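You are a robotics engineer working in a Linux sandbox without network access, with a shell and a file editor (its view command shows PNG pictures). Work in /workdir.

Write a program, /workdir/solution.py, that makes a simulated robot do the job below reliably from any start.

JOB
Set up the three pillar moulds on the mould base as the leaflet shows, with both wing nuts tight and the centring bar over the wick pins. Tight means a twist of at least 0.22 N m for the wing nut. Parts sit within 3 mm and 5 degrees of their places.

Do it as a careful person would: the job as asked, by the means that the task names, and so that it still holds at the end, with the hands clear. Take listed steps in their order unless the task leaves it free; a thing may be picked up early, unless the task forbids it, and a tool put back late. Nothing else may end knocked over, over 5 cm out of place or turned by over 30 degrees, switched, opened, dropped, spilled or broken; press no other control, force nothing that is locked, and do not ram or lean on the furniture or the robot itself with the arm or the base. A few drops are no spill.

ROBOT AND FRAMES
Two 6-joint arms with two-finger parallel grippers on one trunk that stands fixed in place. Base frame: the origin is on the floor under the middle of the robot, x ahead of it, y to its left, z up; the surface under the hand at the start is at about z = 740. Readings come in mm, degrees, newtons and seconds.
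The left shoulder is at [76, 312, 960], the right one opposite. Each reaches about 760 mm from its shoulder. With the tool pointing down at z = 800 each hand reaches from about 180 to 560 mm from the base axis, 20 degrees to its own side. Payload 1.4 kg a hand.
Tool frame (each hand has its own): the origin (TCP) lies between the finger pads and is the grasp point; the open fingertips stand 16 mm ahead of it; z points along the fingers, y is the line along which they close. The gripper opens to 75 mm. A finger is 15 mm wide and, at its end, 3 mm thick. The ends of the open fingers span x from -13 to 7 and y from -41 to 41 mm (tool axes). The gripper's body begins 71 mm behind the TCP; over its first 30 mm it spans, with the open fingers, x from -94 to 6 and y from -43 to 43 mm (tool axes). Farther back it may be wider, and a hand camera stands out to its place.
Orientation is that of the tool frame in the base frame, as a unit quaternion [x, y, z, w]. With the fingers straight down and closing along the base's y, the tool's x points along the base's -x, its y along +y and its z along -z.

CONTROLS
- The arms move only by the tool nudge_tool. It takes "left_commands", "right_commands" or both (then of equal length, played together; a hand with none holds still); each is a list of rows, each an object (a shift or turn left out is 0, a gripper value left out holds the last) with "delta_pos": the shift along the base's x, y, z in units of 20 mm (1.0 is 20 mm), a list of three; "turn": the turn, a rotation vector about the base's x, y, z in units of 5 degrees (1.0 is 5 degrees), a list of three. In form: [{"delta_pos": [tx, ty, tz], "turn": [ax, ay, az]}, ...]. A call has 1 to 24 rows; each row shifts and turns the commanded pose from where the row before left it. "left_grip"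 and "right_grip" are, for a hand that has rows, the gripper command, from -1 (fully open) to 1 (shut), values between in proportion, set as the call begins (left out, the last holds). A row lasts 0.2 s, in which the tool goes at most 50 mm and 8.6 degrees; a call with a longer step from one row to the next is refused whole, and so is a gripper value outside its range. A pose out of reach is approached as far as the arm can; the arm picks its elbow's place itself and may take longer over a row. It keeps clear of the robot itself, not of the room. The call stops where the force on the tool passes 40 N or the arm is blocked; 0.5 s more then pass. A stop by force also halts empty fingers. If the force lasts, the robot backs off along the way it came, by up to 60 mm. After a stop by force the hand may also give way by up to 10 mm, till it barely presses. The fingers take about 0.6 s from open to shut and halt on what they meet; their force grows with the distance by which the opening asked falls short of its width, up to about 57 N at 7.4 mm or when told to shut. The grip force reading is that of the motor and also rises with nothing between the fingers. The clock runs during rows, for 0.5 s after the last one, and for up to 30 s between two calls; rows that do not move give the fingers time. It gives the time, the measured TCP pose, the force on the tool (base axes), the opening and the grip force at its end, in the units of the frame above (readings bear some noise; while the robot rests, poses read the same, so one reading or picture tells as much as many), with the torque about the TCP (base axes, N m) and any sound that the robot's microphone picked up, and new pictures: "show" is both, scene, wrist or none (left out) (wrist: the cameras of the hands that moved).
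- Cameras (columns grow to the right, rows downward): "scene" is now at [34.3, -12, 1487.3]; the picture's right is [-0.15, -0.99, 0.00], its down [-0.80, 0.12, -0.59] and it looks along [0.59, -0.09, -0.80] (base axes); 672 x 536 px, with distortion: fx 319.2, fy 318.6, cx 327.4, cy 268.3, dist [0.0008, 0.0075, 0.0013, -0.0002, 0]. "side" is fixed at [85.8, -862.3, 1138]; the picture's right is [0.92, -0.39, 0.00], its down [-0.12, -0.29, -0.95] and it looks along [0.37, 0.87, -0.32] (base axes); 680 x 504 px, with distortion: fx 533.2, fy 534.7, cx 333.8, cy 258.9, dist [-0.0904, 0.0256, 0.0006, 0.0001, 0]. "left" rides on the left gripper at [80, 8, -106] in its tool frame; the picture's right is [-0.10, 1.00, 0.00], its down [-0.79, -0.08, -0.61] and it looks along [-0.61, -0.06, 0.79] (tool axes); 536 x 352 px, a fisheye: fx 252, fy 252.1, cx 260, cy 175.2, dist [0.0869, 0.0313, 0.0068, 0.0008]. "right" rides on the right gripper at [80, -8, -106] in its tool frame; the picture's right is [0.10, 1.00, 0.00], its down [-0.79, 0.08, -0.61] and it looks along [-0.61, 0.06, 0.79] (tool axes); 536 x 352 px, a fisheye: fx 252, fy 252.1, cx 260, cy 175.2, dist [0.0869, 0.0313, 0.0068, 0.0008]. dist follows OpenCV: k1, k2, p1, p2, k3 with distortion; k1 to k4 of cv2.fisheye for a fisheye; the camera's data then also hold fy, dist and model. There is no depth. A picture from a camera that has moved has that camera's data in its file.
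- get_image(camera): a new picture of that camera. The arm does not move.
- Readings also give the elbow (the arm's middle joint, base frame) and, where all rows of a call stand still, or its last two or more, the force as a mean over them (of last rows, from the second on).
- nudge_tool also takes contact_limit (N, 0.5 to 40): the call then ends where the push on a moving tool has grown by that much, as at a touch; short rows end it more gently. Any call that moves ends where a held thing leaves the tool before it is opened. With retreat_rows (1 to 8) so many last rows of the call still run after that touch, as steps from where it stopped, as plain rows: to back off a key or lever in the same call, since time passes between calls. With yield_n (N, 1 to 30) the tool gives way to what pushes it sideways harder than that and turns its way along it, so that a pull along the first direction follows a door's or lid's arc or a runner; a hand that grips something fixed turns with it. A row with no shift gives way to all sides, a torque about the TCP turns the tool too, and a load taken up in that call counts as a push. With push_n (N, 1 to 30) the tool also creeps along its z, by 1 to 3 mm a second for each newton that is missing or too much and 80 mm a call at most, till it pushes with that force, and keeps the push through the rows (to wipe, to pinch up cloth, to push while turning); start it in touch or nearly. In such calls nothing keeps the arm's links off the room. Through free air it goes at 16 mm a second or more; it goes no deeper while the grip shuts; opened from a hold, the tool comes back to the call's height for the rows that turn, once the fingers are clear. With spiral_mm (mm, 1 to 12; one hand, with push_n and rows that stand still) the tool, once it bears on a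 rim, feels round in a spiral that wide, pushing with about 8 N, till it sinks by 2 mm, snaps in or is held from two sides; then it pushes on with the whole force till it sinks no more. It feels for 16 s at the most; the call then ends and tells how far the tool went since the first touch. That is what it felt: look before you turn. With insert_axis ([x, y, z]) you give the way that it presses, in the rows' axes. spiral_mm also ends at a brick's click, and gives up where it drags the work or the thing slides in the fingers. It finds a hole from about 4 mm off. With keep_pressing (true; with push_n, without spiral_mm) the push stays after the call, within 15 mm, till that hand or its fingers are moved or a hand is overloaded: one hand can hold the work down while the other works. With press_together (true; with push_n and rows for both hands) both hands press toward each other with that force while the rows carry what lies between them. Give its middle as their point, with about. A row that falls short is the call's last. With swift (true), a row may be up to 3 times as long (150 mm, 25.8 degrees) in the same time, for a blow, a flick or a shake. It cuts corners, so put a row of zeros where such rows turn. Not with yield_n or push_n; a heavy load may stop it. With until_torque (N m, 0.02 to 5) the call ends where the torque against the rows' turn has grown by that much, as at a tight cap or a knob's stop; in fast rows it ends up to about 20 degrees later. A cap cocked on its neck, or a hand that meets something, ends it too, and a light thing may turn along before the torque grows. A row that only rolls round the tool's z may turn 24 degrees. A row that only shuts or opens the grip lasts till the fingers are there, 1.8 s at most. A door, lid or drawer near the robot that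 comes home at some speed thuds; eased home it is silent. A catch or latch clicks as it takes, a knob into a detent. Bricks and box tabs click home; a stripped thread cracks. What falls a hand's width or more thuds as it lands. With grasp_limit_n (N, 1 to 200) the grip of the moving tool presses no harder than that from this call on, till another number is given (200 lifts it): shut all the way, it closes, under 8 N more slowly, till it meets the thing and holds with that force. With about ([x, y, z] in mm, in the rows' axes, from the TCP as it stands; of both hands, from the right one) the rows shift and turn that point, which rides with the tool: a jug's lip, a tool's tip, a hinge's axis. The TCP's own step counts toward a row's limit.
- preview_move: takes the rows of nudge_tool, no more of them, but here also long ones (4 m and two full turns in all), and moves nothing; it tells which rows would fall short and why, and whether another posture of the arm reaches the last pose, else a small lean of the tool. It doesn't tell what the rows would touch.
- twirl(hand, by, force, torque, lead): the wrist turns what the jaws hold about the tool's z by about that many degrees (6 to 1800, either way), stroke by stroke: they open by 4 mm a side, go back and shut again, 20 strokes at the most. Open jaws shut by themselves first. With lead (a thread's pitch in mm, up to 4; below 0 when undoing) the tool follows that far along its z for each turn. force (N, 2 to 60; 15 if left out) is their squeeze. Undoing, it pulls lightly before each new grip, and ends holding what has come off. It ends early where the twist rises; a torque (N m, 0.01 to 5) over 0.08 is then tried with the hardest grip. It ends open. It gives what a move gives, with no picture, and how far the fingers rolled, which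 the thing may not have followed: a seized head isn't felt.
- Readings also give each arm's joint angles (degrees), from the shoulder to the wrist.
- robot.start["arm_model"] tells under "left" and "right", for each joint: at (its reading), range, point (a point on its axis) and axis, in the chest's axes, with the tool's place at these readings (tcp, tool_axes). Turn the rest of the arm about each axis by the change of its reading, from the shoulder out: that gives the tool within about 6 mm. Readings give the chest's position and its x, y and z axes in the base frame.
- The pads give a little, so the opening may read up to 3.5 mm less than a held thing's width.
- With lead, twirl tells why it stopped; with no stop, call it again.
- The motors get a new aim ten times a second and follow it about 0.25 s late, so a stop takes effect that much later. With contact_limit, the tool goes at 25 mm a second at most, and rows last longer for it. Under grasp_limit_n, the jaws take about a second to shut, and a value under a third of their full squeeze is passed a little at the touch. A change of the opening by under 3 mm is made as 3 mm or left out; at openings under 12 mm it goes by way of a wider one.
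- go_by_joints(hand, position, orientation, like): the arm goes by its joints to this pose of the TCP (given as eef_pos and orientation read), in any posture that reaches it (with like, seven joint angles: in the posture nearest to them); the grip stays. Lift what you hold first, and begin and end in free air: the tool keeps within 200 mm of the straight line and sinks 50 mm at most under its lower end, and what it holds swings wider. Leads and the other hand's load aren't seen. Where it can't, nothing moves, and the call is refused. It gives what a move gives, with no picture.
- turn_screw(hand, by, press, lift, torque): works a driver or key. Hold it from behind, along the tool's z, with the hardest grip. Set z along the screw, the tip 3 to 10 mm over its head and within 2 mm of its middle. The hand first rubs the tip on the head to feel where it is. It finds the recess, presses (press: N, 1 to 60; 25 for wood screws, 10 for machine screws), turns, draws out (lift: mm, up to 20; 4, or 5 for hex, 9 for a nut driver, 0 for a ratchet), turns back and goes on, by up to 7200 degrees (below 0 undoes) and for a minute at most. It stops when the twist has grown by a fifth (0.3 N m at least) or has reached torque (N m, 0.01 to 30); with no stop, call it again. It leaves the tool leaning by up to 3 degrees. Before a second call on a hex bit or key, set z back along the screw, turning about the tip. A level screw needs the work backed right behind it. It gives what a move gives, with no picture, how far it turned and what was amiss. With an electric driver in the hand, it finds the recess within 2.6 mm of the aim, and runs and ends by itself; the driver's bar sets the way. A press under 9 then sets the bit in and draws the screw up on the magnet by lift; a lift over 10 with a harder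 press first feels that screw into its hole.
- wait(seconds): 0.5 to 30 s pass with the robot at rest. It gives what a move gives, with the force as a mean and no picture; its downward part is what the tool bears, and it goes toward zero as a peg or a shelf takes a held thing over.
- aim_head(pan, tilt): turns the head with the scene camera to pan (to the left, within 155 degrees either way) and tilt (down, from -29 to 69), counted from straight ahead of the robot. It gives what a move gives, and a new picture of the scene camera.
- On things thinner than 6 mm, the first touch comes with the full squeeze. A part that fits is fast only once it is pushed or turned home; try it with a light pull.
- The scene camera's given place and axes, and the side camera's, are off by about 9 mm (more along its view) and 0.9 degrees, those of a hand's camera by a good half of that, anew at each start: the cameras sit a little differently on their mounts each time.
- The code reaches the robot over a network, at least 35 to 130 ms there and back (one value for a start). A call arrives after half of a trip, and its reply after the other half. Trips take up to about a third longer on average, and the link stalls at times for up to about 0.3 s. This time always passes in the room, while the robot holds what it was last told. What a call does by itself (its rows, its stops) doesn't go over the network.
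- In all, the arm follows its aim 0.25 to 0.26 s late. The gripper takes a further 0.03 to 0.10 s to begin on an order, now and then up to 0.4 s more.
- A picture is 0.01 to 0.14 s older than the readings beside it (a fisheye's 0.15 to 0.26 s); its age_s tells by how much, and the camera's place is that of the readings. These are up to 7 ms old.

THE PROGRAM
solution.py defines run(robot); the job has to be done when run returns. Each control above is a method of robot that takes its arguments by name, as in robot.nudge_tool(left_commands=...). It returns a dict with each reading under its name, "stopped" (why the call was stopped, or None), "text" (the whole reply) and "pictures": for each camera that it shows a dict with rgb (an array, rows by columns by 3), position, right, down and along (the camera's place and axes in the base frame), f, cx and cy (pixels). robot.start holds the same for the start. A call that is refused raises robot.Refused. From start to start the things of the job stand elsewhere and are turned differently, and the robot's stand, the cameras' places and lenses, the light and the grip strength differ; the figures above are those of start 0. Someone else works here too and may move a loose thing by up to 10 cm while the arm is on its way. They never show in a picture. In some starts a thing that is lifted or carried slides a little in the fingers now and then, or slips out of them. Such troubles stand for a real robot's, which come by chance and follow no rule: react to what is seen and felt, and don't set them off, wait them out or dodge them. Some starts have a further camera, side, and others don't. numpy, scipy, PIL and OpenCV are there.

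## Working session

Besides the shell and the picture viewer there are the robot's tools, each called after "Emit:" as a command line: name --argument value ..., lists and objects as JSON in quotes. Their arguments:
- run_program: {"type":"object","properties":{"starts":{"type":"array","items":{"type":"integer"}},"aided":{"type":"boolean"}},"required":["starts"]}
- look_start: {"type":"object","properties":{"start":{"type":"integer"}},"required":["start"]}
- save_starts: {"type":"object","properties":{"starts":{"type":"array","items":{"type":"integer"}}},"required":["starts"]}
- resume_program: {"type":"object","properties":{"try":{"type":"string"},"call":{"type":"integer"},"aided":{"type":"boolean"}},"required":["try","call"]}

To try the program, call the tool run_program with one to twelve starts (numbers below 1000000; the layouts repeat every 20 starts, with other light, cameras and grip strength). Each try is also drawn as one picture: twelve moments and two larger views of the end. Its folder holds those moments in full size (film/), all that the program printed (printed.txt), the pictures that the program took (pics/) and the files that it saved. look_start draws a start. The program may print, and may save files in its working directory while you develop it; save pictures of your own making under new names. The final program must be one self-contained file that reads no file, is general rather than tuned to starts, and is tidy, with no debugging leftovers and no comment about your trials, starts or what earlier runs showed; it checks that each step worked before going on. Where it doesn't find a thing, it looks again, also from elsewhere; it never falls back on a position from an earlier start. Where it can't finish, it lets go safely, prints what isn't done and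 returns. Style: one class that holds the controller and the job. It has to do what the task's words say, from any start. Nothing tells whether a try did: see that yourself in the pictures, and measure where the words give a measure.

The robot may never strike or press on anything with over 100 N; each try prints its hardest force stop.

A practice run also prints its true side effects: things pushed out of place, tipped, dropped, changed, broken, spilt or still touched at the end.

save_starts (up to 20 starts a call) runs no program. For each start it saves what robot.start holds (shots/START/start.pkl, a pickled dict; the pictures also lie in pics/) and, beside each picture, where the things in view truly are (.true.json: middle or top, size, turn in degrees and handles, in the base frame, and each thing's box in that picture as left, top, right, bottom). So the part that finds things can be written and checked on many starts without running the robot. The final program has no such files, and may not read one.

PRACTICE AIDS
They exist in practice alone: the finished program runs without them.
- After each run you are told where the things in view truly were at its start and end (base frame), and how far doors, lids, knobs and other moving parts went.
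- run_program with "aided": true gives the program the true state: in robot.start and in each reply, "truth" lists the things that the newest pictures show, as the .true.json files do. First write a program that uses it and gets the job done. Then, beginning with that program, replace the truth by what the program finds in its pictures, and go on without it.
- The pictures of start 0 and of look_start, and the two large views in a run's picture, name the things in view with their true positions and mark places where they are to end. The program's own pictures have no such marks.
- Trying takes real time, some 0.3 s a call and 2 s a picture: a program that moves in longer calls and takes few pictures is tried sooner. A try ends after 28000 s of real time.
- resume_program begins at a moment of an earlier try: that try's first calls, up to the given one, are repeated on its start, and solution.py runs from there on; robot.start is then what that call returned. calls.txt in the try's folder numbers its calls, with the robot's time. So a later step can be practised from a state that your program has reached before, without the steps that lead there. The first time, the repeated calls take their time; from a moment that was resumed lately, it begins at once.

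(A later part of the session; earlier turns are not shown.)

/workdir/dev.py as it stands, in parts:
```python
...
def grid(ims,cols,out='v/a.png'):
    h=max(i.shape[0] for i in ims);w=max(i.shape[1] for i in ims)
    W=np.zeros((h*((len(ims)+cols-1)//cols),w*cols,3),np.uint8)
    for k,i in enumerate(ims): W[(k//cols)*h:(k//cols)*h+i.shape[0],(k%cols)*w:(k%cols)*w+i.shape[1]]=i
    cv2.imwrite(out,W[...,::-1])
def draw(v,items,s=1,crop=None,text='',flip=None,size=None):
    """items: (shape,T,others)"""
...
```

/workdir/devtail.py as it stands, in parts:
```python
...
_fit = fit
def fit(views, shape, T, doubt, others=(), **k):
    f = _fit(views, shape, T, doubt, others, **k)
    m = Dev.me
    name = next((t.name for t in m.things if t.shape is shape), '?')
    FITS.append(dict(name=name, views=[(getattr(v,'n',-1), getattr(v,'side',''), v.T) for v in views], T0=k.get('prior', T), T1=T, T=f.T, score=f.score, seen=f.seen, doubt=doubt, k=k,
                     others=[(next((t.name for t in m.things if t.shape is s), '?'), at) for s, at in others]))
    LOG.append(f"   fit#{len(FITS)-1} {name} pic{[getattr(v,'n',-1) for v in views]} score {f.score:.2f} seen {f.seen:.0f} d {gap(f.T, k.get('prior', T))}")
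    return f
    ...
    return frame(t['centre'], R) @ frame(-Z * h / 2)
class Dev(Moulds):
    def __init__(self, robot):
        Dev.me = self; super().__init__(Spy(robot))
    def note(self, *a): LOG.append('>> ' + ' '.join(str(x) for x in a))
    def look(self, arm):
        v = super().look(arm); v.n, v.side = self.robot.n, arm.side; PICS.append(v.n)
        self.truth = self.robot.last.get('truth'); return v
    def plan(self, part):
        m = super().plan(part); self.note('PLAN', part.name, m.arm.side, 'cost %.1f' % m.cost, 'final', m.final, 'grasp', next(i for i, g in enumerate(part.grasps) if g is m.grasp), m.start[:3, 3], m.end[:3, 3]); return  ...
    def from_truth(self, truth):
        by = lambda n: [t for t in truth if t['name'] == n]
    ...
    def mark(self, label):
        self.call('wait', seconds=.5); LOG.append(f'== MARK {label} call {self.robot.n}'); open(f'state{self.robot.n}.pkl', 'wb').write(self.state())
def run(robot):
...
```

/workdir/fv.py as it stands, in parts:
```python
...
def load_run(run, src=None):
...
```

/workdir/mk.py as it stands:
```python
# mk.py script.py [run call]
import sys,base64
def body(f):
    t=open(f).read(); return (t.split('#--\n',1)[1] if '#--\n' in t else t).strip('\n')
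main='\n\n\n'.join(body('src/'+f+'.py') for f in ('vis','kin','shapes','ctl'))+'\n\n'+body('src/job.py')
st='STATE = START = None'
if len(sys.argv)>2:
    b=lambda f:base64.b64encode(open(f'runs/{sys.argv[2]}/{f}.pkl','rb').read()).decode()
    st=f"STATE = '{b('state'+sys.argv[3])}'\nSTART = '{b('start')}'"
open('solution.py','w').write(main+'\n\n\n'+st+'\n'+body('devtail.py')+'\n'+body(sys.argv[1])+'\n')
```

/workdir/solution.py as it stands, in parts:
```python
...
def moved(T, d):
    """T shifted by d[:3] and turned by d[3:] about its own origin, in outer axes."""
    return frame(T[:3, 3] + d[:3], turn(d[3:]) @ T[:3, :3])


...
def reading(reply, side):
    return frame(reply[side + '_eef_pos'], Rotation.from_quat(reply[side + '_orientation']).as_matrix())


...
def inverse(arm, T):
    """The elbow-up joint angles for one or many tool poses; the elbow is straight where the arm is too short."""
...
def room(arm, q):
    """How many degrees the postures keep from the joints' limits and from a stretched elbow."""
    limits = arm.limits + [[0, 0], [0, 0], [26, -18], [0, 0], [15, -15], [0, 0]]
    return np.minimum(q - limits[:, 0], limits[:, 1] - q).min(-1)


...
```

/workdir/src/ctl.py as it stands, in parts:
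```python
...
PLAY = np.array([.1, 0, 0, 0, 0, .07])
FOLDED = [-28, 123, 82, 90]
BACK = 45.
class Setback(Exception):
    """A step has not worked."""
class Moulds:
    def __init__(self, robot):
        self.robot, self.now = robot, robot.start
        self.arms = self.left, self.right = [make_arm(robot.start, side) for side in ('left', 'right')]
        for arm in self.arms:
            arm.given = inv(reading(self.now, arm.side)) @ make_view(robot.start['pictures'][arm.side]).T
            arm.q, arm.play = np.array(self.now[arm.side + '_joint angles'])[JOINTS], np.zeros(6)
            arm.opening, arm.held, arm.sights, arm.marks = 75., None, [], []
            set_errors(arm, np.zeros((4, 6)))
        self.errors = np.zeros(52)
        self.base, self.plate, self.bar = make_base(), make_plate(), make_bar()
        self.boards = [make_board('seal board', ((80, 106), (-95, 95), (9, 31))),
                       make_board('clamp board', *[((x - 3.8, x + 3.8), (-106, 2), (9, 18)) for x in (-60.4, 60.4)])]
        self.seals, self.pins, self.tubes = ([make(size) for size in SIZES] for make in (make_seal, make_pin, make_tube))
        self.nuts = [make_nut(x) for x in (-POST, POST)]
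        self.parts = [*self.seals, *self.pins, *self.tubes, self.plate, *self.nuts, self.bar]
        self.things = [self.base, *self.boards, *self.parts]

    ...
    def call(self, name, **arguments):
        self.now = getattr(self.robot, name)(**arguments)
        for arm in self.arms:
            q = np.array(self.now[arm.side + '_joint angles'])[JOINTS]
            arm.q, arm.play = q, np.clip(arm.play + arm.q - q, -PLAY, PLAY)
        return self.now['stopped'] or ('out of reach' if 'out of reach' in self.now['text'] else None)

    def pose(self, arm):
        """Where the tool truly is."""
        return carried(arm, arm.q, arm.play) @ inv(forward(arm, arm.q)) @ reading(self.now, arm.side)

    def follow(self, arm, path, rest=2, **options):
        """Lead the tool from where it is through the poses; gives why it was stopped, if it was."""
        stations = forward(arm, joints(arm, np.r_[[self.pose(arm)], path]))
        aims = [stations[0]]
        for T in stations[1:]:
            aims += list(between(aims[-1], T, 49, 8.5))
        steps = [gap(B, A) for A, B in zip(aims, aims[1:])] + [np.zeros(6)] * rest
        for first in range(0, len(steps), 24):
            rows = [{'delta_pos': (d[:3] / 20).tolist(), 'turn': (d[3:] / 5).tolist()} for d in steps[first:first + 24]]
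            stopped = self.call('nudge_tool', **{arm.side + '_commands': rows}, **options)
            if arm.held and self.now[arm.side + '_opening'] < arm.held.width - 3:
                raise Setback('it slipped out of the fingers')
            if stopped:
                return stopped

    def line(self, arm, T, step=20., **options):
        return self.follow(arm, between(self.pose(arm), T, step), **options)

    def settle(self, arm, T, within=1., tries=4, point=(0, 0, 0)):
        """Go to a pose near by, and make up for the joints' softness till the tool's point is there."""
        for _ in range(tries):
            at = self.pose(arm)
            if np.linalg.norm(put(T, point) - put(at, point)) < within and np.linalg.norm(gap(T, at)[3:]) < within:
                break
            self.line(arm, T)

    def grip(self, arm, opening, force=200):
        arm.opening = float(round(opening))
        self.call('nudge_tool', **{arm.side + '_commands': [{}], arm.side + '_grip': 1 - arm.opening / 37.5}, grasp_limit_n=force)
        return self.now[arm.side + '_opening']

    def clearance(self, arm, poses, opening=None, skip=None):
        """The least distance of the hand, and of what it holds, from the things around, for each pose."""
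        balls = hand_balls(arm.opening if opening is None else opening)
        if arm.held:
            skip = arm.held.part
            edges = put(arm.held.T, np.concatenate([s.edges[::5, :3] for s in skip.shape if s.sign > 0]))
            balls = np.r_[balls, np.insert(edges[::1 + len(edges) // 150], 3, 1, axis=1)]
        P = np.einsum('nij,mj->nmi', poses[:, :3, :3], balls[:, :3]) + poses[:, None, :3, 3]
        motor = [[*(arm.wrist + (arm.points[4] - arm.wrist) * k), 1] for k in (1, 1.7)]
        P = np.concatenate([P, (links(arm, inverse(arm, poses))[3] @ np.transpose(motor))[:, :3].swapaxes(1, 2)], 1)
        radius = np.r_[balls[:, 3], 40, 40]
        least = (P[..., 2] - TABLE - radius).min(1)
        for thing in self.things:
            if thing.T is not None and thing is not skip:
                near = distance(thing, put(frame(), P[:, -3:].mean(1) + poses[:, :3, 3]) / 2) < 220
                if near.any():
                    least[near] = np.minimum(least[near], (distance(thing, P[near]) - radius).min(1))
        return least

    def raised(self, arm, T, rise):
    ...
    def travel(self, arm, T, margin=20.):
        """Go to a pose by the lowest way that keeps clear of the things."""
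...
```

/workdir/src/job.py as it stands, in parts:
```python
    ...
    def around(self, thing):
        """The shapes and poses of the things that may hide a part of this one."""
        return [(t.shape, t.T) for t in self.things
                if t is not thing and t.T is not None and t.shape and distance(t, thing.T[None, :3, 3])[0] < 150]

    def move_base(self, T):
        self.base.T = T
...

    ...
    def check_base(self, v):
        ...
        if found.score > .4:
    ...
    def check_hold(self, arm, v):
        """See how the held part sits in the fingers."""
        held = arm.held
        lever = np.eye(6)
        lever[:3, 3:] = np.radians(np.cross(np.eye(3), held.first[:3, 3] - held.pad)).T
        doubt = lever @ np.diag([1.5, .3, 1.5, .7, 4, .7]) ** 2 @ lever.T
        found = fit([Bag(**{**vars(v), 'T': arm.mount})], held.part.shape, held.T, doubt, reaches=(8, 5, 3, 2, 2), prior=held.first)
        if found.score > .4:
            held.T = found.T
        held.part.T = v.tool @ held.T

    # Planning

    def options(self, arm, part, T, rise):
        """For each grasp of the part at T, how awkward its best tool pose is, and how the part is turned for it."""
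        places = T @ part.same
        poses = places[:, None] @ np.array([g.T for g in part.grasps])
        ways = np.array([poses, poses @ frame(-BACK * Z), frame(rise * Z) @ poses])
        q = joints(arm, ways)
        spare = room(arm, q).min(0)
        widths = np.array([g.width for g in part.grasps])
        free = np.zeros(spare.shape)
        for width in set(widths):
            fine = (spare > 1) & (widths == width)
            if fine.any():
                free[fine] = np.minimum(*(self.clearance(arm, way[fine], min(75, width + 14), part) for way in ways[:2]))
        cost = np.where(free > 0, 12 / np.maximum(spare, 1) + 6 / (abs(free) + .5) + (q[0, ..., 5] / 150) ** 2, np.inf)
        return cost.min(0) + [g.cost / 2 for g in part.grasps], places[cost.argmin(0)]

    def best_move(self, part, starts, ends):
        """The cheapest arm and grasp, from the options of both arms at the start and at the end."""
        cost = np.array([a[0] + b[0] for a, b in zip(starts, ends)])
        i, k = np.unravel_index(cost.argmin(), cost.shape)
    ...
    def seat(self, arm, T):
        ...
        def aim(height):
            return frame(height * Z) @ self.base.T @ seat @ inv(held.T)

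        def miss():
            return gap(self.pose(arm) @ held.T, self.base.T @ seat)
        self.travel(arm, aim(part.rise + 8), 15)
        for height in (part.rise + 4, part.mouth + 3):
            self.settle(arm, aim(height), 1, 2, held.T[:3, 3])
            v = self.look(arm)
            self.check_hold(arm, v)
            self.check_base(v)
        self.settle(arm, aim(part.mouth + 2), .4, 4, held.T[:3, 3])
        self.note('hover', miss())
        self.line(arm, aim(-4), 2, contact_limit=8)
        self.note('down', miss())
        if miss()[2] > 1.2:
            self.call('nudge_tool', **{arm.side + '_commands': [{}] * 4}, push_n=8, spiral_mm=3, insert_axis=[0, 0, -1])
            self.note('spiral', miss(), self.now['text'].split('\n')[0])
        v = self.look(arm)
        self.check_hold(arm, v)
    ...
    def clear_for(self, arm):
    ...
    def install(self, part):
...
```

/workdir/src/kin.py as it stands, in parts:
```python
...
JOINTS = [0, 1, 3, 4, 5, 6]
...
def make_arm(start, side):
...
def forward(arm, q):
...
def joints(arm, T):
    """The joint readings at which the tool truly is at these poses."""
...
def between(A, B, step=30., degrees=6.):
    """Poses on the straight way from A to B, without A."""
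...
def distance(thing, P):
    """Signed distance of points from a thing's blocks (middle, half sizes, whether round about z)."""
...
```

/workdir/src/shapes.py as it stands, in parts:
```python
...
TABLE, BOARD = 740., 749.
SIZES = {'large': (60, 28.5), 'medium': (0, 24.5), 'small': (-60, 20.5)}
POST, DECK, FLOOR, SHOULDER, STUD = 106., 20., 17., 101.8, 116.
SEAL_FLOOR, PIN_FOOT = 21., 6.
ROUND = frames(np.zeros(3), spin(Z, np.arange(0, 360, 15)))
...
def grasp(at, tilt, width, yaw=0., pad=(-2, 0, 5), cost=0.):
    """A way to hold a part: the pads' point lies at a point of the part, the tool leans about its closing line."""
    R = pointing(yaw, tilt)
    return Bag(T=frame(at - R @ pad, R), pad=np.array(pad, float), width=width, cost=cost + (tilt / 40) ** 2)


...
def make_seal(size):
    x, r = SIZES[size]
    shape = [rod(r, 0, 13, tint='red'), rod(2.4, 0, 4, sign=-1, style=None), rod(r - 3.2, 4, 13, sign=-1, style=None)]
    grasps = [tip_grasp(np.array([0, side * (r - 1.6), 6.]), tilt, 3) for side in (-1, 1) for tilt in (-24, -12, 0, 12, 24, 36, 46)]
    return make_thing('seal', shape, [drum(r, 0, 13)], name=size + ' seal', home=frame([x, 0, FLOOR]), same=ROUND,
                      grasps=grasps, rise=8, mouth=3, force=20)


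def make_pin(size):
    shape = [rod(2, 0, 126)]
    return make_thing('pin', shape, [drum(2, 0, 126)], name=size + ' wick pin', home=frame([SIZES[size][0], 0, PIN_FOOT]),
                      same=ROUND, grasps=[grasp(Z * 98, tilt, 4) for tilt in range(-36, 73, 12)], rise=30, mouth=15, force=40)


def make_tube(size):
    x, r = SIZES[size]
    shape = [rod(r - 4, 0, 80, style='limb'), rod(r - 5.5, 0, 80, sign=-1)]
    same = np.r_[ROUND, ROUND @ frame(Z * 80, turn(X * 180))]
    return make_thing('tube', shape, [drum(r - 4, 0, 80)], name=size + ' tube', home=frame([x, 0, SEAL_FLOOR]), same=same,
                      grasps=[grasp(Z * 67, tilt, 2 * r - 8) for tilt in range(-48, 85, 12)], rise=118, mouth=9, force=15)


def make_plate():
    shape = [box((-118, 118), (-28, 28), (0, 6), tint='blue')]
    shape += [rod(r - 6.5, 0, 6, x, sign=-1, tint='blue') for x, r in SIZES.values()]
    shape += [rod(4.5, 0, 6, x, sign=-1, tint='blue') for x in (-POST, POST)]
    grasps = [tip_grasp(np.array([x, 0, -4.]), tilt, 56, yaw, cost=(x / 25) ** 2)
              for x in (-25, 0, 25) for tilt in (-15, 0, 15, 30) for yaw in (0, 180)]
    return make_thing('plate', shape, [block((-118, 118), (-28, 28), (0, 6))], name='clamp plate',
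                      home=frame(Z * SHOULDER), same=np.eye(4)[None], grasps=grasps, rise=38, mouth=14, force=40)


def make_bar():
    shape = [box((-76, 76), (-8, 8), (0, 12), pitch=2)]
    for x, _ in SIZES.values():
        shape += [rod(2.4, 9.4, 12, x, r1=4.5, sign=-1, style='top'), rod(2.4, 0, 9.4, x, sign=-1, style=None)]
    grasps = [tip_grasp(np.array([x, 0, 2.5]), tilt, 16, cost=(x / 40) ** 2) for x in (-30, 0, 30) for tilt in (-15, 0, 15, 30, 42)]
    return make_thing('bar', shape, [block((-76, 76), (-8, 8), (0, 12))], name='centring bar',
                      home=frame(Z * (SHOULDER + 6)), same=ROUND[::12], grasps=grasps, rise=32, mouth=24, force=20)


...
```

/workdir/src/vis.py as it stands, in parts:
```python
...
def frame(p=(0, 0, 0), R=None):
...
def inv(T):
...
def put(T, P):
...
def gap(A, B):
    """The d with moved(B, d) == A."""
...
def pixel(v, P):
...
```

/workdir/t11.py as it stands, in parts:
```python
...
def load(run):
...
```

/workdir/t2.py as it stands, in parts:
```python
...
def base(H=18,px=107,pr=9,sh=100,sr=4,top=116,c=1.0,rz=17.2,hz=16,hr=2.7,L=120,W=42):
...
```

```bash
cd /workdir; cat > t20.py <<'E'
import sys; sys.path.insert(0,'src')
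from kin import *
import pickle
np.set_printoptions(precision=2,suppress=True,linewidth=190)
for s in (1,14,3):
    out=pickle.load(open(f'runs/015_start{s}/fr.pkl','rb')); st=pickle.load(open(f'runs/015_start{s}/start.pkl','rb'))
    for rec,side in zip(out,('right','right','left')):
        a=make_arm(st,side)
        n=np.array([r[0] for r in rec]); c=np.array([r[1] for r in rec]); qi=np.array([r[2] for r in rec]); qr=np.array([r[3] for r in rec])
        J=np.array([gap(forward(a,qr[0]+d),forward(a,qr[0]))*100 for d in np.eye(6)/100]).T
        e=np.array([gap(A,B) for A,B in zip(forward(a,qi),forward(a,qr))])
        q=qr+e[:,:3]@np.linalg.pinv(J[:3]).T
        D=[];R=[]
        for j in range(6):
            def pred(x): 
                cc=(c[1:,j]-x[0]-x[2]*(c[1:,1]-c[0,1])-x[3]*(c[1:,2]-c[0,2])); return np.clip(q[:-1,j],cc-x[1],cc+x[1])-q[1:,j]
            r=least_squares(pred,[np.mean(c[:,j]-q[:,j]),.15,0,0],loss='soft_l1',f_scale=.05); D.append(r.x[1]); R.append(r.fun)
        R=np.array(R).T; print(s,'e',e.mean(0),e.std(0)[3:],'band',np.array(D),'res',R.std(0),'cart',(R@J.T).std(0)[:3],'naive',((np.diff(c-q,axis=0))@J.T).std(0)[:3])
lag=c-q; lag-=lag.mean(0)
for i in range(1,19): print(rec[i][0],c[i]-c[i-1],q[i]-q[i-1],lag[i])
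E
python t20.py
```

```text
1 e [-0.23 -0.52  0.07 -0.   -0.01 -0.04] [0.06 0.07 0.06] band [0.13 0.31 0.24 0.26 0.18 0.17] res [0.1  0.1  0.17 0.16 0.12 0.11] cart [0.8  0.51 0.66] naive [1.38 1.17 1.44]
1 e [-0.15 -0.47  0.05  0.01 -0.01 -0.02] [0.05 0.06 0.06] band [0.12 0.34 0.15 0.24 0.24 0.17] res [0.05 0.09 0.17 0.19 0.15 0.11] cart [0.66 0.51 0.77] naive [1.75 1.31 2.64]
1 e [-0.05 -0.5  -0.02 -0.01 -0.01 -0.03] [0.05 0.07 0.07] band [0.19 0.36 0.3  0.18 0.25 0.23] res [0.09 0.11 0.15 0.17 0.12 0.13] cart [0.68 0.56 0.74] naive [1.11 1.11 1.8 ]
14 e [-0.05 -0.02  0.06 -0.02 -0.01  0.  ] [0.06 0.05 0.06] band [0.11 0.28 0.17 0.31 0.29 0.24] res [0.1  0.09 0.11 0.15 0.13 0.13] cart [0.62 0.49 0.59] naive [1.51 1.17 1.57]
14 e [-0.   -0.12  0.07  0.01 -0.01 -0.02] [0.05 0.07 0.06] band [0.12 0.42 0.1  0.26 0.3  0.2 ] res [0.06 0.1  0.17 0.2  0.14 0.11] cart [0.65 0.41 0.77] naive [1.74 1.29 2.38]
14 e [ 0.05 -0.1   0.18  0.01 -0.02 -0.01] [0.06 0.06 0.06] band [0.15 0.32 0.22 0.25 0.19 0.14] res [0.07 0.07 0.09 0.14 0.1  0.11] cart [0.6  0.46 0.49] naive [1.42 0.87 1.93]
3 e [-0.27 -0.26 -0.04 -0.    0.   -0.03] [0.06 0.06 0.07] band [0.15 0.3  0.19 0.15 0.25 0.28] res [0.11 0.1  0.16 0.17 0.13 0.12] cart [0.72 0.61 0.75] naive [1.54 1.23 1.8 ]
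3 e [-0.17 -0.24  0.01  0.   -0.01 -0.03] [0.05 0.07 0.06] band [0.1  0.36 0.13 0.23 0.18 0.23] res [0.09 0.09 0.14 0.15 0.16 0.13] cart [0.69 0.61 0.78] naive [1.62 1.6  2.56]
3 e [-0.01 -0.16 -0.16 -0.   -0.01 -0.02] [0.06 0.07 0.05] band [0.06 0.22 0.3  0.28 0.17 0.2 ] res [0.06 0.09 0.19 0.19 0.08 0.1 ] cart [0.84 0.44 0.83] naive [1.39 0.79 1.88]
3 [ 0.16  0.16 -0.04 -0.17 -0.28 -0.11] [ 0.15  0.05  0.05 -0.29 -0.02 -0.2 ] [ 0.01  0.1   0.26 -0.59 -0.13 -0.18]
6 [ 0.02 -0.04 -0.06  0.27  0.24  0.14] [-0.06 -0.01  0.02 -0.18  0.03 -0.01] [ 0.09  0.07  0.19 -0.14  0.09 -0.03]
1 [ 0.05  0.01 -0.06 -0.17  0.05  0.19] [ 0.04  0.04 -0.02  0.02 -0.02  0.  ] [ 0.1   0.05  0.16 -0.34  0.16  0.15]
3 [ 0.19 -0.28  0.18  2.03 -0.3   1.4 ] [ 0.12 -0.04  0.2   1.36 -0.1   1.31] [ 0.17 -0.2   0.13  0.33 -0.03  0.24]
6 [ 0.16  0.26 -0.12 -0.8   0.01 -0.57] [ 0.14  0.    0.07 -0.23  0.03 -0.1 ] [ 0.19  0.06 -0.06 -0.24 -0.04 -0.22]
1 [0.2  0.19 0.32 0.03 0.05 0.3 ] [ 0.37 -0.01  0.39 -0.3   0.07  0.11] [ 0.01  0.26 -0.13  0.09 -0.06 -0.03]
3 [-0.62  0.79 -0.13  0.99  0.03 -1.41] [-0.55  0.5   0.    0.41 -0.08 -1.11] [-0.06  0.56 -0.27  0.67  0.04 -0.34]
6 [-0.15 -0.15 -0.2  -0.83 -0.06  0.38] [-0.05  0.27 -0.27 -0.06  0.08 -0.  ] [-0.15  0.14 -0.2  -0.1  -0.09  0.04]
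1 [-0.35  0.26  0.01  1.87  1.13  1.33] [-0.34  0.17 -0.12  1.65  0.82  1.  ] [-0.17  0.23 -0.07  0.13  0.22  0.37]
3 [-0.09 -0.42 -0.14 -0.49 -0.13 -0.56] [-0.07  0.03 -0.3  -0.06  0.18 -0.1 ] [-0.19 -0.22  0.08 -0.3  -0.09 -0.09]
6 [ 0.8  -0.52  0.08  0.04  0.77 -1.52] [ 0.59 -0.74  0.35 -0.41  0.5  -1.4 ] [ 0.03  0.01 -0.19  0.16  0.17 -0.2 ]
1 [-0.19  0.07  0.09  0.14 -0.3   0.01] [-0.1   0.04 -0.06  0.11 -0.1  -0.  ] [-0.06  0.03 -0.04  0.19 -0.03 -0.19]
3 [-0.19  0.01 -0.11  0.07 -0.47  0.33] [-0.15 -0.06  0.08 -0.08 -0.33  0.  ] [-0.09  0.11 -0.22  0.35 -0.17  0.13]
6 [ 0.14  0.17  0.84 -1.69 -1.52 -1.44] [ 0.16  0.12  0.31 -1.1  -1.38 -1.  ] [-0.12  0.16  0.31 -0.24 -0.32 -0.31]
1 [ 0.   -0.31  0.11 -0.69 -0.04  0.25] [-0.11  0.04  0.27 -0.85 -0.19 -0.1 ] [-0.01 -0.18  0.14 -0.09 -0.17  0.04]
3 [-0.19 -0.15 -0.26 -0.28  0.63  0.15] [-0.12 -0.19 -0.01 -0.41  0.51  0.2 ] [-0.08 -0.14 -0.11  0.05 -0.05 -0.01]
6 [ 0.08  0.06  0.04 -0.47  0.12  0.51] [ 0.07  0.08 -0.14  0.01  0.02  0.3 ] [-0.07 -0.17  0.07 -0.43  0.05  0.2 ]
1 [ 0.59  0.13 -0.8  -1.57 -0.71  1.86] [ 0.5  -0.01 -0.7  -1.79 -0.45  2.01] [ 0.01 -0.03 -0.03 -0.2  -0.21  0.06]
```

```bash
cd /workdir; python - <<'E'
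t=open('src/ctl.py').read()
a=t.index("    def follow("); b=t.index("    def settle(")
t=t[:a]+'''    def follow(self, arm, path, rest=2, **options):
        """Lead the tool from where it is through the poses; gives why it was stopped, if it was."""
        q = joints(arm, np.r_[[self.pose(arm)], path])
        aims, lag = [forward(arm, q[0])], arm.lag
        for before, after in zip(q, q[1:]):
            lag = np.clip(lag + 3 * (after - before), -FRICTION, FRICTION)
            aims += list(between(aims[-1], forward(arm, after + lag - arm.lag), 49, 8.5))
        steps = [gap(B, A) for A, B in zip(aims, aims[1:])] + [np.zeros(6)] * rest
        arm.lag = np.zeros(6)
        for first in range(0, len(steps), 24):
            rows = [{'delta_pos': (d[:3] / 20).tolist(), 'turn': (d[3:] / 5).tolist()} for d in steps[first:first + 24]]
            stopped = self.call('nudge_tool', **{arm.side + '_commands': rows}, **options)
            if arm.held and self.now[arm.side + '_opening'] < arm.held.width - 3:
                raise Setback('it slipped out of the fingers')
            if stopped:
                return stopped
        arm.lag = np.clip(lag + q[-1] - joints(arm, self.pose(arm)), -FRICTION, FRICTION)

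    def line(self, arm, T, step=8., **options):
        return self.follow(arm, between(self.pose(arm), T, step, step / 2), **options)

'''+t[b:]
t=t.replace("FOLDED =","FRICTION = np.array([.11, .3, .18, .22, .22, .19])\nFOLDED =")
t=t.replace("arm.q, arm.play = np.array(self.now[arm.side + '_joint angles'])[JOINTS], np.zeros(6)","arm.q, arm.play, arm.lag = np.array(self.now[arm.side + '_joint angles'])[JOINTS], np.zeros(6), np.zeros(6)")
t=t.replace("np.linalg.norm(put(T, point) - put(at, point)) < within","np.linalg.norm((put(T, point) - put(at, point)) * [1, 1, .5]) < within").replace("np.linalg.norm(gap(T, at)[3:]) < within","np.linalg.norm(gap(T, at)[3:]) < 1")
t=t.replace('''        least = (P[..., 2] - TABLE - radius).min(1)
        for thing in self.things:
            if thing.T is not None and thing is not skip:
                near = distance(thing, put(frame(), P[:, -3:].mean(1) + poses[:, :3, 3]) / 2) < 220
                if near.any():
                    least[near] = np.minimum(least[near], (distance(thing, P[near]) - radius).min(1))
        return least
''','''        return self.least_gap(P, radius, skip)

    def least_gap(self, P, radius, skip):
        """The least distance from the things for each row of balls."""
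        least = (P[..., 2] - TABLE - radius).min(1)
        middle = P.mean(1)
        size = np.linalg.norm(P - middle[:, None], axis=2).max(1)
        for thing in self.things:
            if thing.T is not None and thing is not skip:
                near = distance(thing, middle) < size + np.minimum(least, 60) + np.max(radius)
                if near.any():
                    least[near] = np.minimum(least[near], (distance(thing, P[near]) - radius).min(1))
        return least
''')
open('src/ctl.py','w').write(t)
t=open('src/shapes.py').read()
t=t.replace("106., 20., 17., 101.8, 116.","106., 20., 18.5, 101.8, 116.").replace("SEAL_FLOOR, PIN_FOOT = 21., 6.","SEAL_FLOOR, PIN_FOOT = 22., 11.")
t=t.replace("rise=8, mouth=3,","rise=7, mouth=1.5,").replace("rise=30, mouth=15,","rise=26, mouth=11,").replace("rise=118, mouth=9,","rise=122, mouth=9.5,").replace("rise=38, mouth=14","rise=42, mouth=14").replace("rise=32, mouth=24","rise=36, mouth=29")
t=t.replace("cost=cost + (tilt / 40) ** 2","cost=cost + ((tilt - 8) / 25) ** 2")
open('src/shapes.py','w').write(t)
t=open('src/job.py').read()
t=t.replace('''        cost = np.where(free > 0, 12 / np.maximum(spare, 1) + 6 / (abs(free) + .5) + (q[0, ..., 5] / 150) ** 2, np.inf)
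''','''        cost = np.where(free > 0, 12 / np.maximum(spare, 1) + 6 / (abs(free) + .5) + (q[0, ..., 5] / 150) ** 2, np.inf)
        if (free > 0).any():
            foot = (places[:, None, :3, 3] + 12 * Z + 0 * poses[..., :3, 3])[free > 0]
            sight = np.linspace((poses @ arm.mount)[free > 0][:, :3, 3], foot, 30, axis=1)[:, :-3]
            cost[free > 0] += np.interp(self.least_gap(sight, 0, part), [0, 12], [4, 0])
''')
t=t.replace('''        found = fit([Bag(**{**vars(v), 'T': arm.mount})], held.part.shape, held.T, doubt, reaches=(8, 5, 3, 2, 2), prior=held.first)
''','''        held.part.T = v.tool @ held.T
        others = [(shape, inv(v.tool) @ T) for shape, T in self.around(held.part)]
        found = fit([Bag(**{**vars(v), 'T': arm.mount})], held.part.shape, held.T, doubt, others, (8, 5, 3, 2, 2), held.first)
''').replace("[1.5, .3, 1.5, .7, 4, .7]","[1.2, .3, 1.2, .7, 1.5, .7]")
a=t.index("        self.settle(arm, aim(part.mouth + 2)"); b=t.index("        v = self.look(arm)\n        self.check_hold(arm, v)\n        self.check_base(v)\n        self.note('seen'")
t=t[:a]+'''        for off in self.offsets:
            self.settle(arm, frame(off) @ aim(part.mouth + 2.5), .6, 4, held.T[:3, 3])
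            self.note('hover', miss())
            self.line(arm, frame(off) @ aim(part.mouth - 4), 1.5)
            self.note('down', miss(), self.now[arm.side + '_force'])
            v = self.look(arm)
        while miss()[2] > 3.5:
            before = miss()[2]
            self.line(arm, aim(max(before - 5, -1)), 2)
            self.note('on', miss(), self.now[arm.side + '_force'])
            if before - miss()[2] < 1:
                break
        self.line(arm, aim(-3), 2)
        self.note('end', miss(), self.now[arm.side + '_force'])
'''+t[b:]
open('src/job.py','w').write(t)
t=open('devtail.py').read()
t=t.replace("class Dev(Moulds):\n","class Dev(Moulds):\n    offsets = [(0, 0, 0)]\n")
open('devtail.py','w').write(t)
E
cat > s4.py <<'E'
def script(m):
    m.base.T=m.base.T
    for p in m.seals: p.seat=p.seat@frame(1.5*Z)
    m.move_base(m.base.T)
    m.offsets=[(2,0,0),(-2,0,0),(0,2,0),(0,-2,0),(1,0,0),(-1,0,0),(0,1,0),(0,-1,0),(0,0,0)]
    m.install(m.pins[0]); m.offsets=[(0,0,0)]
    for p in m.pins[1:]+m.tubes[:1]:
        m.mark(p.name); m.install(p)
E
python mk.py s4.py 014_start1 158
```

```text
(no output)
```

Emit:
resume_program --try "014_start1" --call 158 --aided true

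```text
start 1: the program ran to its end; ended at 366 s after 21 calls; force stops 0; side effects: pm pin2 is still touched; picture: runs/016_start1/film.png
truly, at the start (base frame, mm): mould base middle [382.0, -100.0, 798.0], turned 148.0 degrees; small seal middle [303.0, 169.0, 753.0], turned 103.0 degrees; wick pin middle [530.0, 248.0, 814.0], turned -87.0 degrees; small mould tube middle [485.0, 94.0, 789.0], turned -42.0 degrees; medium seal middle [338.0, 63.0, 755.0], turned 87.0 degrees; wick pin middle [534.0, 178.0, 814.0], turned -87.0 degrees; medium mould tube middle [381.0, 174.0, 789.0], turned 97.0 degrees; large seal middle [311.0, 246.0, 755.0], turned 29.0 degrees; wick pin middle [537.0, 109.0, 814.0], turned -87.0 degrees; large mould tube middle [474.0, 181.0, 789.0], turned 33.0 degrees; clamp plate middle [410.0, -421.0, 761.0], turned 0.0 degrees; centring bar middle [390.0, -549.0, 746.0], turned -169.0 degrees; wing nut middle [311.0, -320.0, 755.0], turned 90.0 degrees; wing nut middle [401.0, -361.0, 755.0], turned -157.0 degrees; black bag middle [140.0, 766.0, 949.0], its own corners [[8.0, 570.0, 948.0], [271.0, 570.0, 951.0], [271.0, 970.0, 948.0], [8.0, 970.0, 948.0]], 100% lying open; clamp board middle [410.0, -395.0, 749.0], turned -90.0 degrees
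truly, at the end (base frame, mm): mould base middle [382.0, -100.0, 798.0], turned 148.0 degrees; small seal middle [433.0, -131.0, 765.0], turned 83.0 degrees; wick pin middle [528.0, 249.0, 814.0], turned -87.0 degrees; small mould tube middle [484.0, 94.0, 789.0], turned -42.0 degrees; medium seal middle [381.0, -101.0, 765.0], turned 120.0 degrees; wick pin middle [532.0, 180.0, 814.0], turned -87.0 degrees; medium mould tube middle [381.0, 175.0, 789.0], turned 97.0 degrees; large seal middle [330.0, -69.0, 765.0], turned 45.0 degrees; wick pin middle [331.0, -67.0, 845.0], turned 92.0 degrees; large mould tube middle [474.0, 182.0, 789.0], turned 33.0 degrees; clamp plate middle [410.0, -421.0, 761.0], turned 0.0 degrees; centring bar middle [390.0, -549.0, 746.0], turned -169.0 degrees; wing nut middle [311.0, -320.0, 755.0], turned 90.0 degrees; wing nut middle [401.0, -361.0, 755.0], turned -157.0 degrees; seal board middle [442.0, 175.0, 755.0], turned -87.0 degrees; clamp board middle [410.0, -395.0, 749.0], turned -90.0 degrees
Traceback (most recent call last):
  File "solution.py", line 1051, in run
    script(m)
    ~~~~~~^^^
  File "solution.py", line 1061, in script
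    m.install(m.pins[0]); m.offsets=[(0,0,0)]
    ~~~~~~~~~^^^^^^^^^^^
  File "solution.py", line 974, in install
    return self.seat(move.arm, move.end)
           ~~~~~~~~~^^^^^^^^^^^^^^^^^^^^
  File "solution.py", line 927, in seat
    self.check_hold(arm, v)
    ~~~~~~~~~~~~~~~^^^^^^^^
  File "solution.py", line 806, in check_hold
    found = fit([Bag(**{**vars(v), 'T': arm.mount})], held.part.shape, held.T, doubt, others, (8, 5, 3, 2, 2), held.first)
TypeError: fit() takes from 4 to 5 positional arguments but 7 were given

calls 179 real 42
```

```bash
cd /workdir; python - <<'E'
t=open('devtail.py').read()
t=t.replace('''def fit(views, shape, T, doubt, others=(), **k):
    f = _fit(views, shape, T, doubt, others, **k)
''','''def fit(views, shape, T, doubt, others=(), reaches=(5, 3, 2, 2), prior=None, **k):
    k['reaches'] = reaches
    if prior is not None: k['prior'] = prior
    f = _fit(views, shape, T, doubt, others, **k)
''')
open('devtail.py','w').write(t)
E
cat > fake.py <<'E'
# kinematic stand-in to catch plain bugs offline
import pickle,json,sys,numpy as np,importlib,time,os,base64
import solution as S
class Fake:
    class Refused(Exception): pass
    def __init__(s,i):
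        s.start=pickle.load(open(f'/workdir/shots/{i}/start.pkl','rb')); s.now=dict(s.start)
        t=json.load(open(f'/workdir/shots/{i}/pics/000_scene.true.json')); s.now['truth']=s.start['truth']=t if isinstance(t,list) else t['things']
        s.a={h:S.make_arm(s.start,h) for h in('left','right')}; s.T={h:S.reading(s.start,h) for h in s.a}; s.n=0
    def nudge_tool(s,**k):
        s.now=dict(s.now); s.n+=1
        for h in s.a:
            rows=k.get(h+'_commands',[]); assert len(rows)<=24
            for r in rows:
                d=np.r_[np.array(r.get('delta_pos',[0,0,0]))*20,np.array(r.get('turn',[0,0,0]))*5]
                assert np.linalg.norm(d[:3])<50 and np.linalg.norm(d[3:])<8.6,d
                s.T[h]=S.moved(s.T[h],d); q=S.inverse(s.a[h],s.T[h])
                if S.room(s.a[h],q)<-8: print('limit',q.round())
                s.now[h+'_joint angles']=list(np.insert(q,2,0))
            s.now[h+'_eef_pos']=s.T[h][:3,3]; s.now[h+'_orientation']=S.Rotation.from_matrix(s.T[h][:3,:3]).as_quat()
            if h+'_grip' in k:
                assert -1<=k[h+'_grip']<=1
                o=(1-k[h+'_grip'])*37.5; s.now[h+'_opening']=o if o>0 else getattr(getattr(S.Dev.me,'last_move',None),'grasp',S.Bag(width=0)).width
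        return s.now
    def aim_head(s,**k): return s.now
    def wait(s,**k): return s.now
    def twirl(s,**k): return s.now
    def get_image(s,camera): return s.now
if __name__=='__main__':
    real=S._fit
    def f(views,shape,T,*a,**k):
        r=real(views,shape,T,*a,**k); r.T=k.get('prior',T); r.score=.9; r.seen=999; return r
    S._fit=f; os.makedirs('tmp/fake',exist_ok=True); os.chdir('tmp/fake')
    t=time.time(); f=Fake(int(sys.argv[1])); S.run(f)
E
sed -i 's/m = super().plan(part); self.note/m = self.last_move = super().plan(part); self.note/' devtail.py
python mk.py s4.py 014_start1 158; python fake.py 1
```

```text
calls 336 real 7
```

Emit:
resume_program --try "014_start1" --call 158 --aided true

```text
start 1: the program ran to its end; ended at 578 s after 181 calls; force stops 0; side effects: none; picture: runs/017_start1/film.png
truly, at the start (base frame, mm): mould base middle [382.0, -100.0, 798.0], turned 148.0 degrees; small seal middle [303.0, 169.0, 753.0], turned 103.0 degrees; wick pin middle [530.0, 248.0, 814.0], turned -87.0 degrees; small mould tube middle [485.0, 94.0, 789.0], turned -42.0 degrees; medium seal middle [338.0, 63.0, 755.0], turned 87.0 degrees; wick pin middle [534.0, 178.0, 814.0], turned -87.0 degrees; medium mould tube middle [381.0, 174.0, 789.0], turned 97.0 degrees; large seal middle [311.0, 246.0, 755.0], turned 29.0 degrees; wick pin middle [537.0, 109.0, 814.0], turned -87.0 degrees; large mould tube middle [474.0, 181.0, 789.0], turned 33.0 degrees; clamp plate middle [410.0, -421.0, 761.0], turned 0.0 degrees; centring bar middle [390.0, -549.0, 746.0], turned -169.0 degrees; wing nut middle [311.0, -320.0, 755.0], turned 90.0 degrees; wing nut middle [401.0, -361.0, 755.0], turned -157.0 degrees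; black bag middle [140.0, 766.0, 949.0], its own corners [[8.0, 570.0, 948.0], [271.0, 570.0, 951.0], [271.0, 970.0, 948.0], [8.0, 970.0, 948.0]], 100% lying open; clamp board middle [410.0, -395.0, 749.0], turned -90.0 degrees
truly, at the end (base frame, mm): mould base middle [382.0, -100.0, 798.0], turned 148.0 degrees; small seal middle [433.0, -132.0, 765.0], turned 83.0 degrees; wick pin middle [433.0, -132.0, 819.0], turned -104.0 degrees; small mould tube middle [485.0, 94.0, 789.0], turned -42.0 degrees; medium seal middle [381.0, -101.0, 765.0], turned 120.0 degrees; wick pin middle [381.0, -102.0, 823.0], turned 89.0 degrees; medium mould tube middle [381.0, 174.0, 789.0], turned 97.0 degrees; large seal middle [331.0, -68.0, 765.0], turned 45.0 degrees; wick pin middle [331.0, -69.0, 824.0], turned -129.0 degrees; large mould tube middle [331.0, -69.0, 803.0], turned -2.0 degrees; clamp plate middle [410.0, -421.0, 761.0], turned 0.0 degrees; centring bar middle [390.0, -549.0, 746.0], turned -169.0 degrees; wing nut middle [311.0, -320.0, 755.0], turned 90.0 degrees; wing nut middle [401.0, -361.0, 755.0], turned -157.0 degrees; seal board middle [442.0, 174.0, 755.0], turned -87.0 degrees; clamp board middle [410.0, -395.0, 749.0], turned -90.0 degrees
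calls 339 real 312
```

```bash
cd /workdir; grep -E "^(>>|==|   fit.* (large|medium|small))|\| " runs/017_start1/log.txt | cut -c1-130
```

```text
   fit#0 large wick pin pic[161, 163] score 0.81 seen 341 d [ 1.9 -0.5 -0.3  0.1 -2.4 -4.8]
>> PLAN large wick pin left cost 3.3 final True grasp 4 [538.9 108.5 750.7] [330.8 -69.4 751. ]
   fit#1 large wick pin pic[166] score 0.79 seen 181 d [ 1.5  0.1 -0.9  0.  -0.4  0.1]
   fit#2 large wick pin pic[176] score 0.76 seen 119 d [-1.8 -0.2  0.3  0.1 -0.8 -0. ]
   fit#4 large wick pin pic[179] score 0.56 seen 127 d [ 0.3 -0.1  0.1  0.1  0.2 -0. ]
>> hover [ 3.   0.4 12.5  0.1  0.2  0. ]
>> down [ 3.5  0.5  9.3  0.  -0.1  0.1] [0.3, -0.4, 0.6]
>> hover [-1.9  0.4 15.   0.1 -0.2  0. ]
>> down [-0.9 -3.  10.9 -0.4 -0.2 -0.1] [-0.4, -0.2, 0.1]
>> hover [-0.1  2.  14.3 -0.1 -0.   0.1]
>> down [ 1.   2.6  7.5 -0.1 -0.3  0.2] [2.6, -2.8, 0.5]
>> hover [-1.9 -1.3 11.8  0.2  0.3 -0.1]
>> down [ 0.4 -1.9  8.8  0.  -0.1 -0.1] [0.6, 0.2, 0.4]
>> hover [ 0.8  0.1 13.9  0.1 -0.   0. ]
>> down [ 2.3 -1.6  7.8 -0.5 -0.1  0.1] [1.0, -1.0, 0.5]
>> hover [-1.1 -0.4 14.  -0.2 -0.1 -0. ]
>> down [-1.2 -0.2  8.9 -0.2 -0.3 -0. ] [0.7, -0.4, -0.3]
>> hover [-0.   0.5 13.5 -0.1 -0.   0.1]
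>> down [ 0.5  2.2  7.   0.   0.1 -0.5] [-1.2, 2.1, -0.1]
>> hover [-0.2 -1.9 12.2 -0.1 -0.   0.1]
>> down [-0.3 -1.3  5.5  0.   0.  -0.2] [-1.1, 2.4, 0.4]
>> hover [-0.3  0.2 13.7 -0.1 -0.   0. ]
>> down [ 1.6 -0.4  8.8 -0.4 -0.4  0.1] [1.1, -0.4, -0.3]
>> on [ 1.1 -0.5  5.5 -0.2 -0.1 -0.1] [-1.5, 2.0, 1.5]
>> on [ 0.5 -0.6  4.9  0.1 -0.1 -0.2] [-2.1, 2.3, 3.0]
>> end [ 0.3 -0.9  4.5 -0.3 -0.3  0.1] [0.4, -0.1, 6.0]
   fit#6 large wick pin pic[235] score 0.57 seen 110 d [-2.4 -0.1  0.3  0.1 -1.1 -0. ]
>> seen [ 1.9 -3.3  5.6 -1.4 -0.9  0. ]
   fit#8 large wick pin pic[238] score 0.70 seen 220 d [ 0.8 -0.3 -0.2  0.1  0.   0.1]
>> after [ 2.7 -3.6  5.4 -1.3 -0.9  0.1] 0.6989387426104134
== MARK medium wick pin call 239
   fit#9 medium wick pin pic[241, 243] score 0.81 seen 330 d [ 1.   1.8 -0.7  1.5 -1.4  2.9]
>> PLAN medium wick pin left cost 3.8 final True grasp 2 [535.  179.8 750.3] [ 380.6 -101.7  750.6]
   fit#10 medium wick pin pic[247] score 0.55 seen 95 d [-1.   0.6 -0.1  0.6  1.   0. ]
   fit#11 medium wick pin pic[259] score 0.46 seen 44 d [ 0.1 -0.2  0.   0.1  0.   0. ]
   fit#13 medium wick pin pic[262] score 0.47 seen 46 d [ 2.2  0.   0.6 -0.   1.1  0. ]
>> hover [-0.1 -0.  12.4  0.1 -0.  -0.2]
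>> down [ 1.7 -2.8 10.7 -0.5 -0.5  0.1] [0.6, -1.4, 0.7]
>> on [ 1.2 -2.1  9.2 -0.4 -0.3  0. ] [-6.5, 4.8, -0.1]
>> on [ 1.3 -2.3  8.5 -0.4 -0.3  0. ] [0.4, -1.9, 2.6]
>> end [-0.2 -2.9  5.6 -0.6 -0.   0. ] [0.7, -1.4, 5.5]
   fit#15 medium wick pin pic[269] score 0.59 seen 36 d [-0.  -0.1 -0.   0.1 -0.   0. ]
>> seen [ 1.  -0.6  6.3  0.2 -0.6 -0. ]
   fit#17 medium wick pin pic[272] score 0.63 seen 119 d [ 0.1  0.2  0.1 -0.5  0.7 -0. ]
>> after [ 1.1 -0.4  6.3 -0.3  0.1 -0.1] 0.6284739051142235
== MARK small wick pin call 273
   fit#18 small wick pin pic[275, 277] score 0.85 seen 347 d [ 2.   2.  -0.6  1.5 -1.5 -2.5]
>> PLAN small wick pin left cost 6.3 final True grasp 1 [532.  250.  750.4] [ 431.9 -133.1  750.9]
   fit#19 small wick pin pic[280] score 0.54 seen 35 d [-0.1  0.1 -0.   0.4  0.5  0. ]
   fit#20 small wick pin pic[291] score 0.00 seen 0 d [-1.   0.9 -0.5 -0.5 -0.5 -0.2]
   fit#22 small wick pin pic[293] score 0.00 seen 0 d [-1.   0.9 -0.5 -0.5 -0.6 -0.2]
>> hover [-0.4  0.9 10.8  0.1  0.1  0. ]
>> down [ 1.  -0.4  9.5 -0.2 -0.1  0.1] [0.1, -0.2, 0.4]
>> on [ 0.3  0.3  3.2 -0.1 -0.1  0.1] [1.3, -1.7, -0.1]
>> end [ 0.3 -0.4  2.6 -0.2 -0.1  0.1] [-1.1, 1.5, 1.4]
   fit#24 small wick pin pic[302] score 0.00 seen 0 d [-1.4  1.2 -0.6 -0.6 -0.7 -0.3]
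>> seen [ 0.4 -0.1  2.9 -0.3 -0.1  0.2]
   fit#26 small wick pin pic[305] score 0.51 seen 58 d [-0.1 -0.  -0.  -0.5  1.   0. ]
>> after [ 0.3 -0.2  2.8 -0.8  0.9  0.2] 0.5127424924722035
== MARK large tube call 306
   fit#27 large tube pic[308, 310] score 0.62 seen 952 d [-2.3  1.1  1.8  0.7  0.1 -0.2]
>> PLAN large tube left cost 2.5 final True grasp 6 [471.7 182.1 750.8] [330.1 -70.1 762.4]
   fit#28 large tube pic[314] score 0.57 seen 505 d [ 0.8  0.5 -0.5 -0.2 -0.4  0.4]
   fit#29 large tube pic[324] score 0.59 seen 329 d [-0.2  0.  -2.5  0.   0.4  0. ]
   fit#31 large tube pic[327] score 0.81 seen 305 d [-0.9  0.3  0.9 -0.1 -0.6  0. ]
>> hover [ 0.2  0.8 10.6  0.2 -0.1  0.2]
>> down [ 0.1  1.   5.6  0.1 -0.2  0.2] [1.1, -0.9, 0.6]
>> on [ 0.5  1.   0.6  0.  -0.2  0.2] [-1.0, 0.0, 2.2]
>> end [ 0.4  0.9  0.4  0.1  0.2 -0. ] [-2.2, 2.2, 1.5]
   fit#33 large tube pic[336] score 0.78 seen 175 d [ 0.2  0.1  0.1 -0.  -0.1  0. ]
>> seen [-0.5  1.7  0.8  0.4  0.4 -0.2]
   fit#35 large tube pic[339] score 0.75 seen 384 d [ 0.5  0.8  0.1  0.  -0.5  0.1]
>> after [-0.   2.5  0.9  0.5 -0.1 -0.1] 0.7492037914082943
```

```bash
cd /workdir; python - <<'E'
from fv import *
S,m,F,view=load_run('017_start1')
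nums=pickle.load(open('runs/017_start1/picnums.pkl','rb')); print(nums)
f=F[5]; T=f['views'][0][2]; P=put(f['T'],[60,0,25])
ims=[]
for n in nums[3:16]:
    v=view(n,'left',T); u=pixel(v,P); ims.append(draw(v,[],crop=[u[0],u[1]+8,26],size=260,text=str(n)))
v=view(nums[-1],'left',F[35]['views'][0][2]); ims.append(draw(v,[],crop=[265,190,90],size=260))
v=view(nums[-3],'left',F[35]['views'][0][2]); ims.append(draw(v,[],crop=[265,190,90],size=260))
grid(ims,5)
E
```

```text
[161, 163, 166, 176, 179, 185, 191, 196, 202, 208, 214, 220, 226, 231, 235, 238, 241, 243, 247, 259, 262, 265, 269, 272, 275, 277, 280, 291, 293, 299, 302, 305, 308, 310, 314, 324, 327, 333, 336, 339]
```

View /workdir/v/a.png

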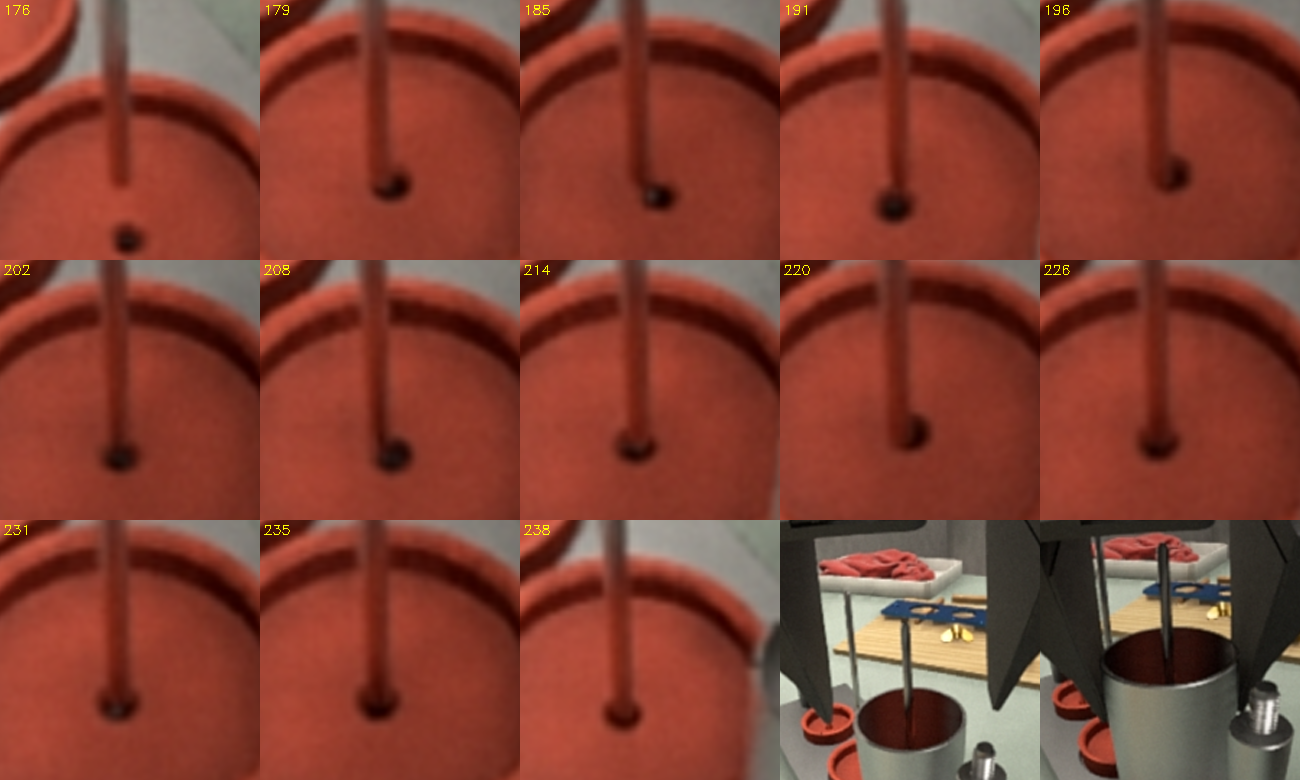

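```bash
cd /workdir; cat > s5.py <<'E'
def script(m):
    a=m.right; m.clear_for(a)
    for p in m.pins[1::-1]:
        p.T=m.base.T@p.home@frame(9*Z); p.grasps=[grasp(Z*100,10,4)]
        c,pl=m.options(a,p,p.T,10); G=pl[0]@p.grasps[0].T
        m.grip(a,25); m.travel(a,G@frame(-45*Z)); m.line(a,G); m.settle(a,G,.6); m.grip(a,0); z0=m.pose(a)[:3,3]
        for i in range(9):
            m.call('nudge_tool',right_commands=[{'delta_pos':[0,0,-.075]}]*2+[{}]*3)
            m.look(a); t=min((t for t in m.truth if t['name']=='wick pin'),key=lambda t:np.linalg.norm(t['centre']-p.T[:3,3]))
            print(m.pose(a)[:3,3]-z0,m.now['right_force'],t['centre'],t['tilt'])
        m.line(a,frame(2*Z)@m.pose(a)); m.grip(a,25); m.line(a,m.pose(a)@frame(-45*Z)); m.look(a)
        print([(t['centre'],t['tilt']) for t in m.truth if t['name']=='wick pin'])
E
python mk.py s5.py 017_start1 306; python fake.py 1 | tail -3
```

```text
[  0.2  -0.1 -27. ] [0.3, 0.0, -0.5] [537.0, 109.0, 814.0] 1
[([530.0, 248.0, 814.0], 1), ([534.0, 178.0, 814.0], 1), ([537.0, 109.0, 814.0], 1)]
calls 361 real 1
```

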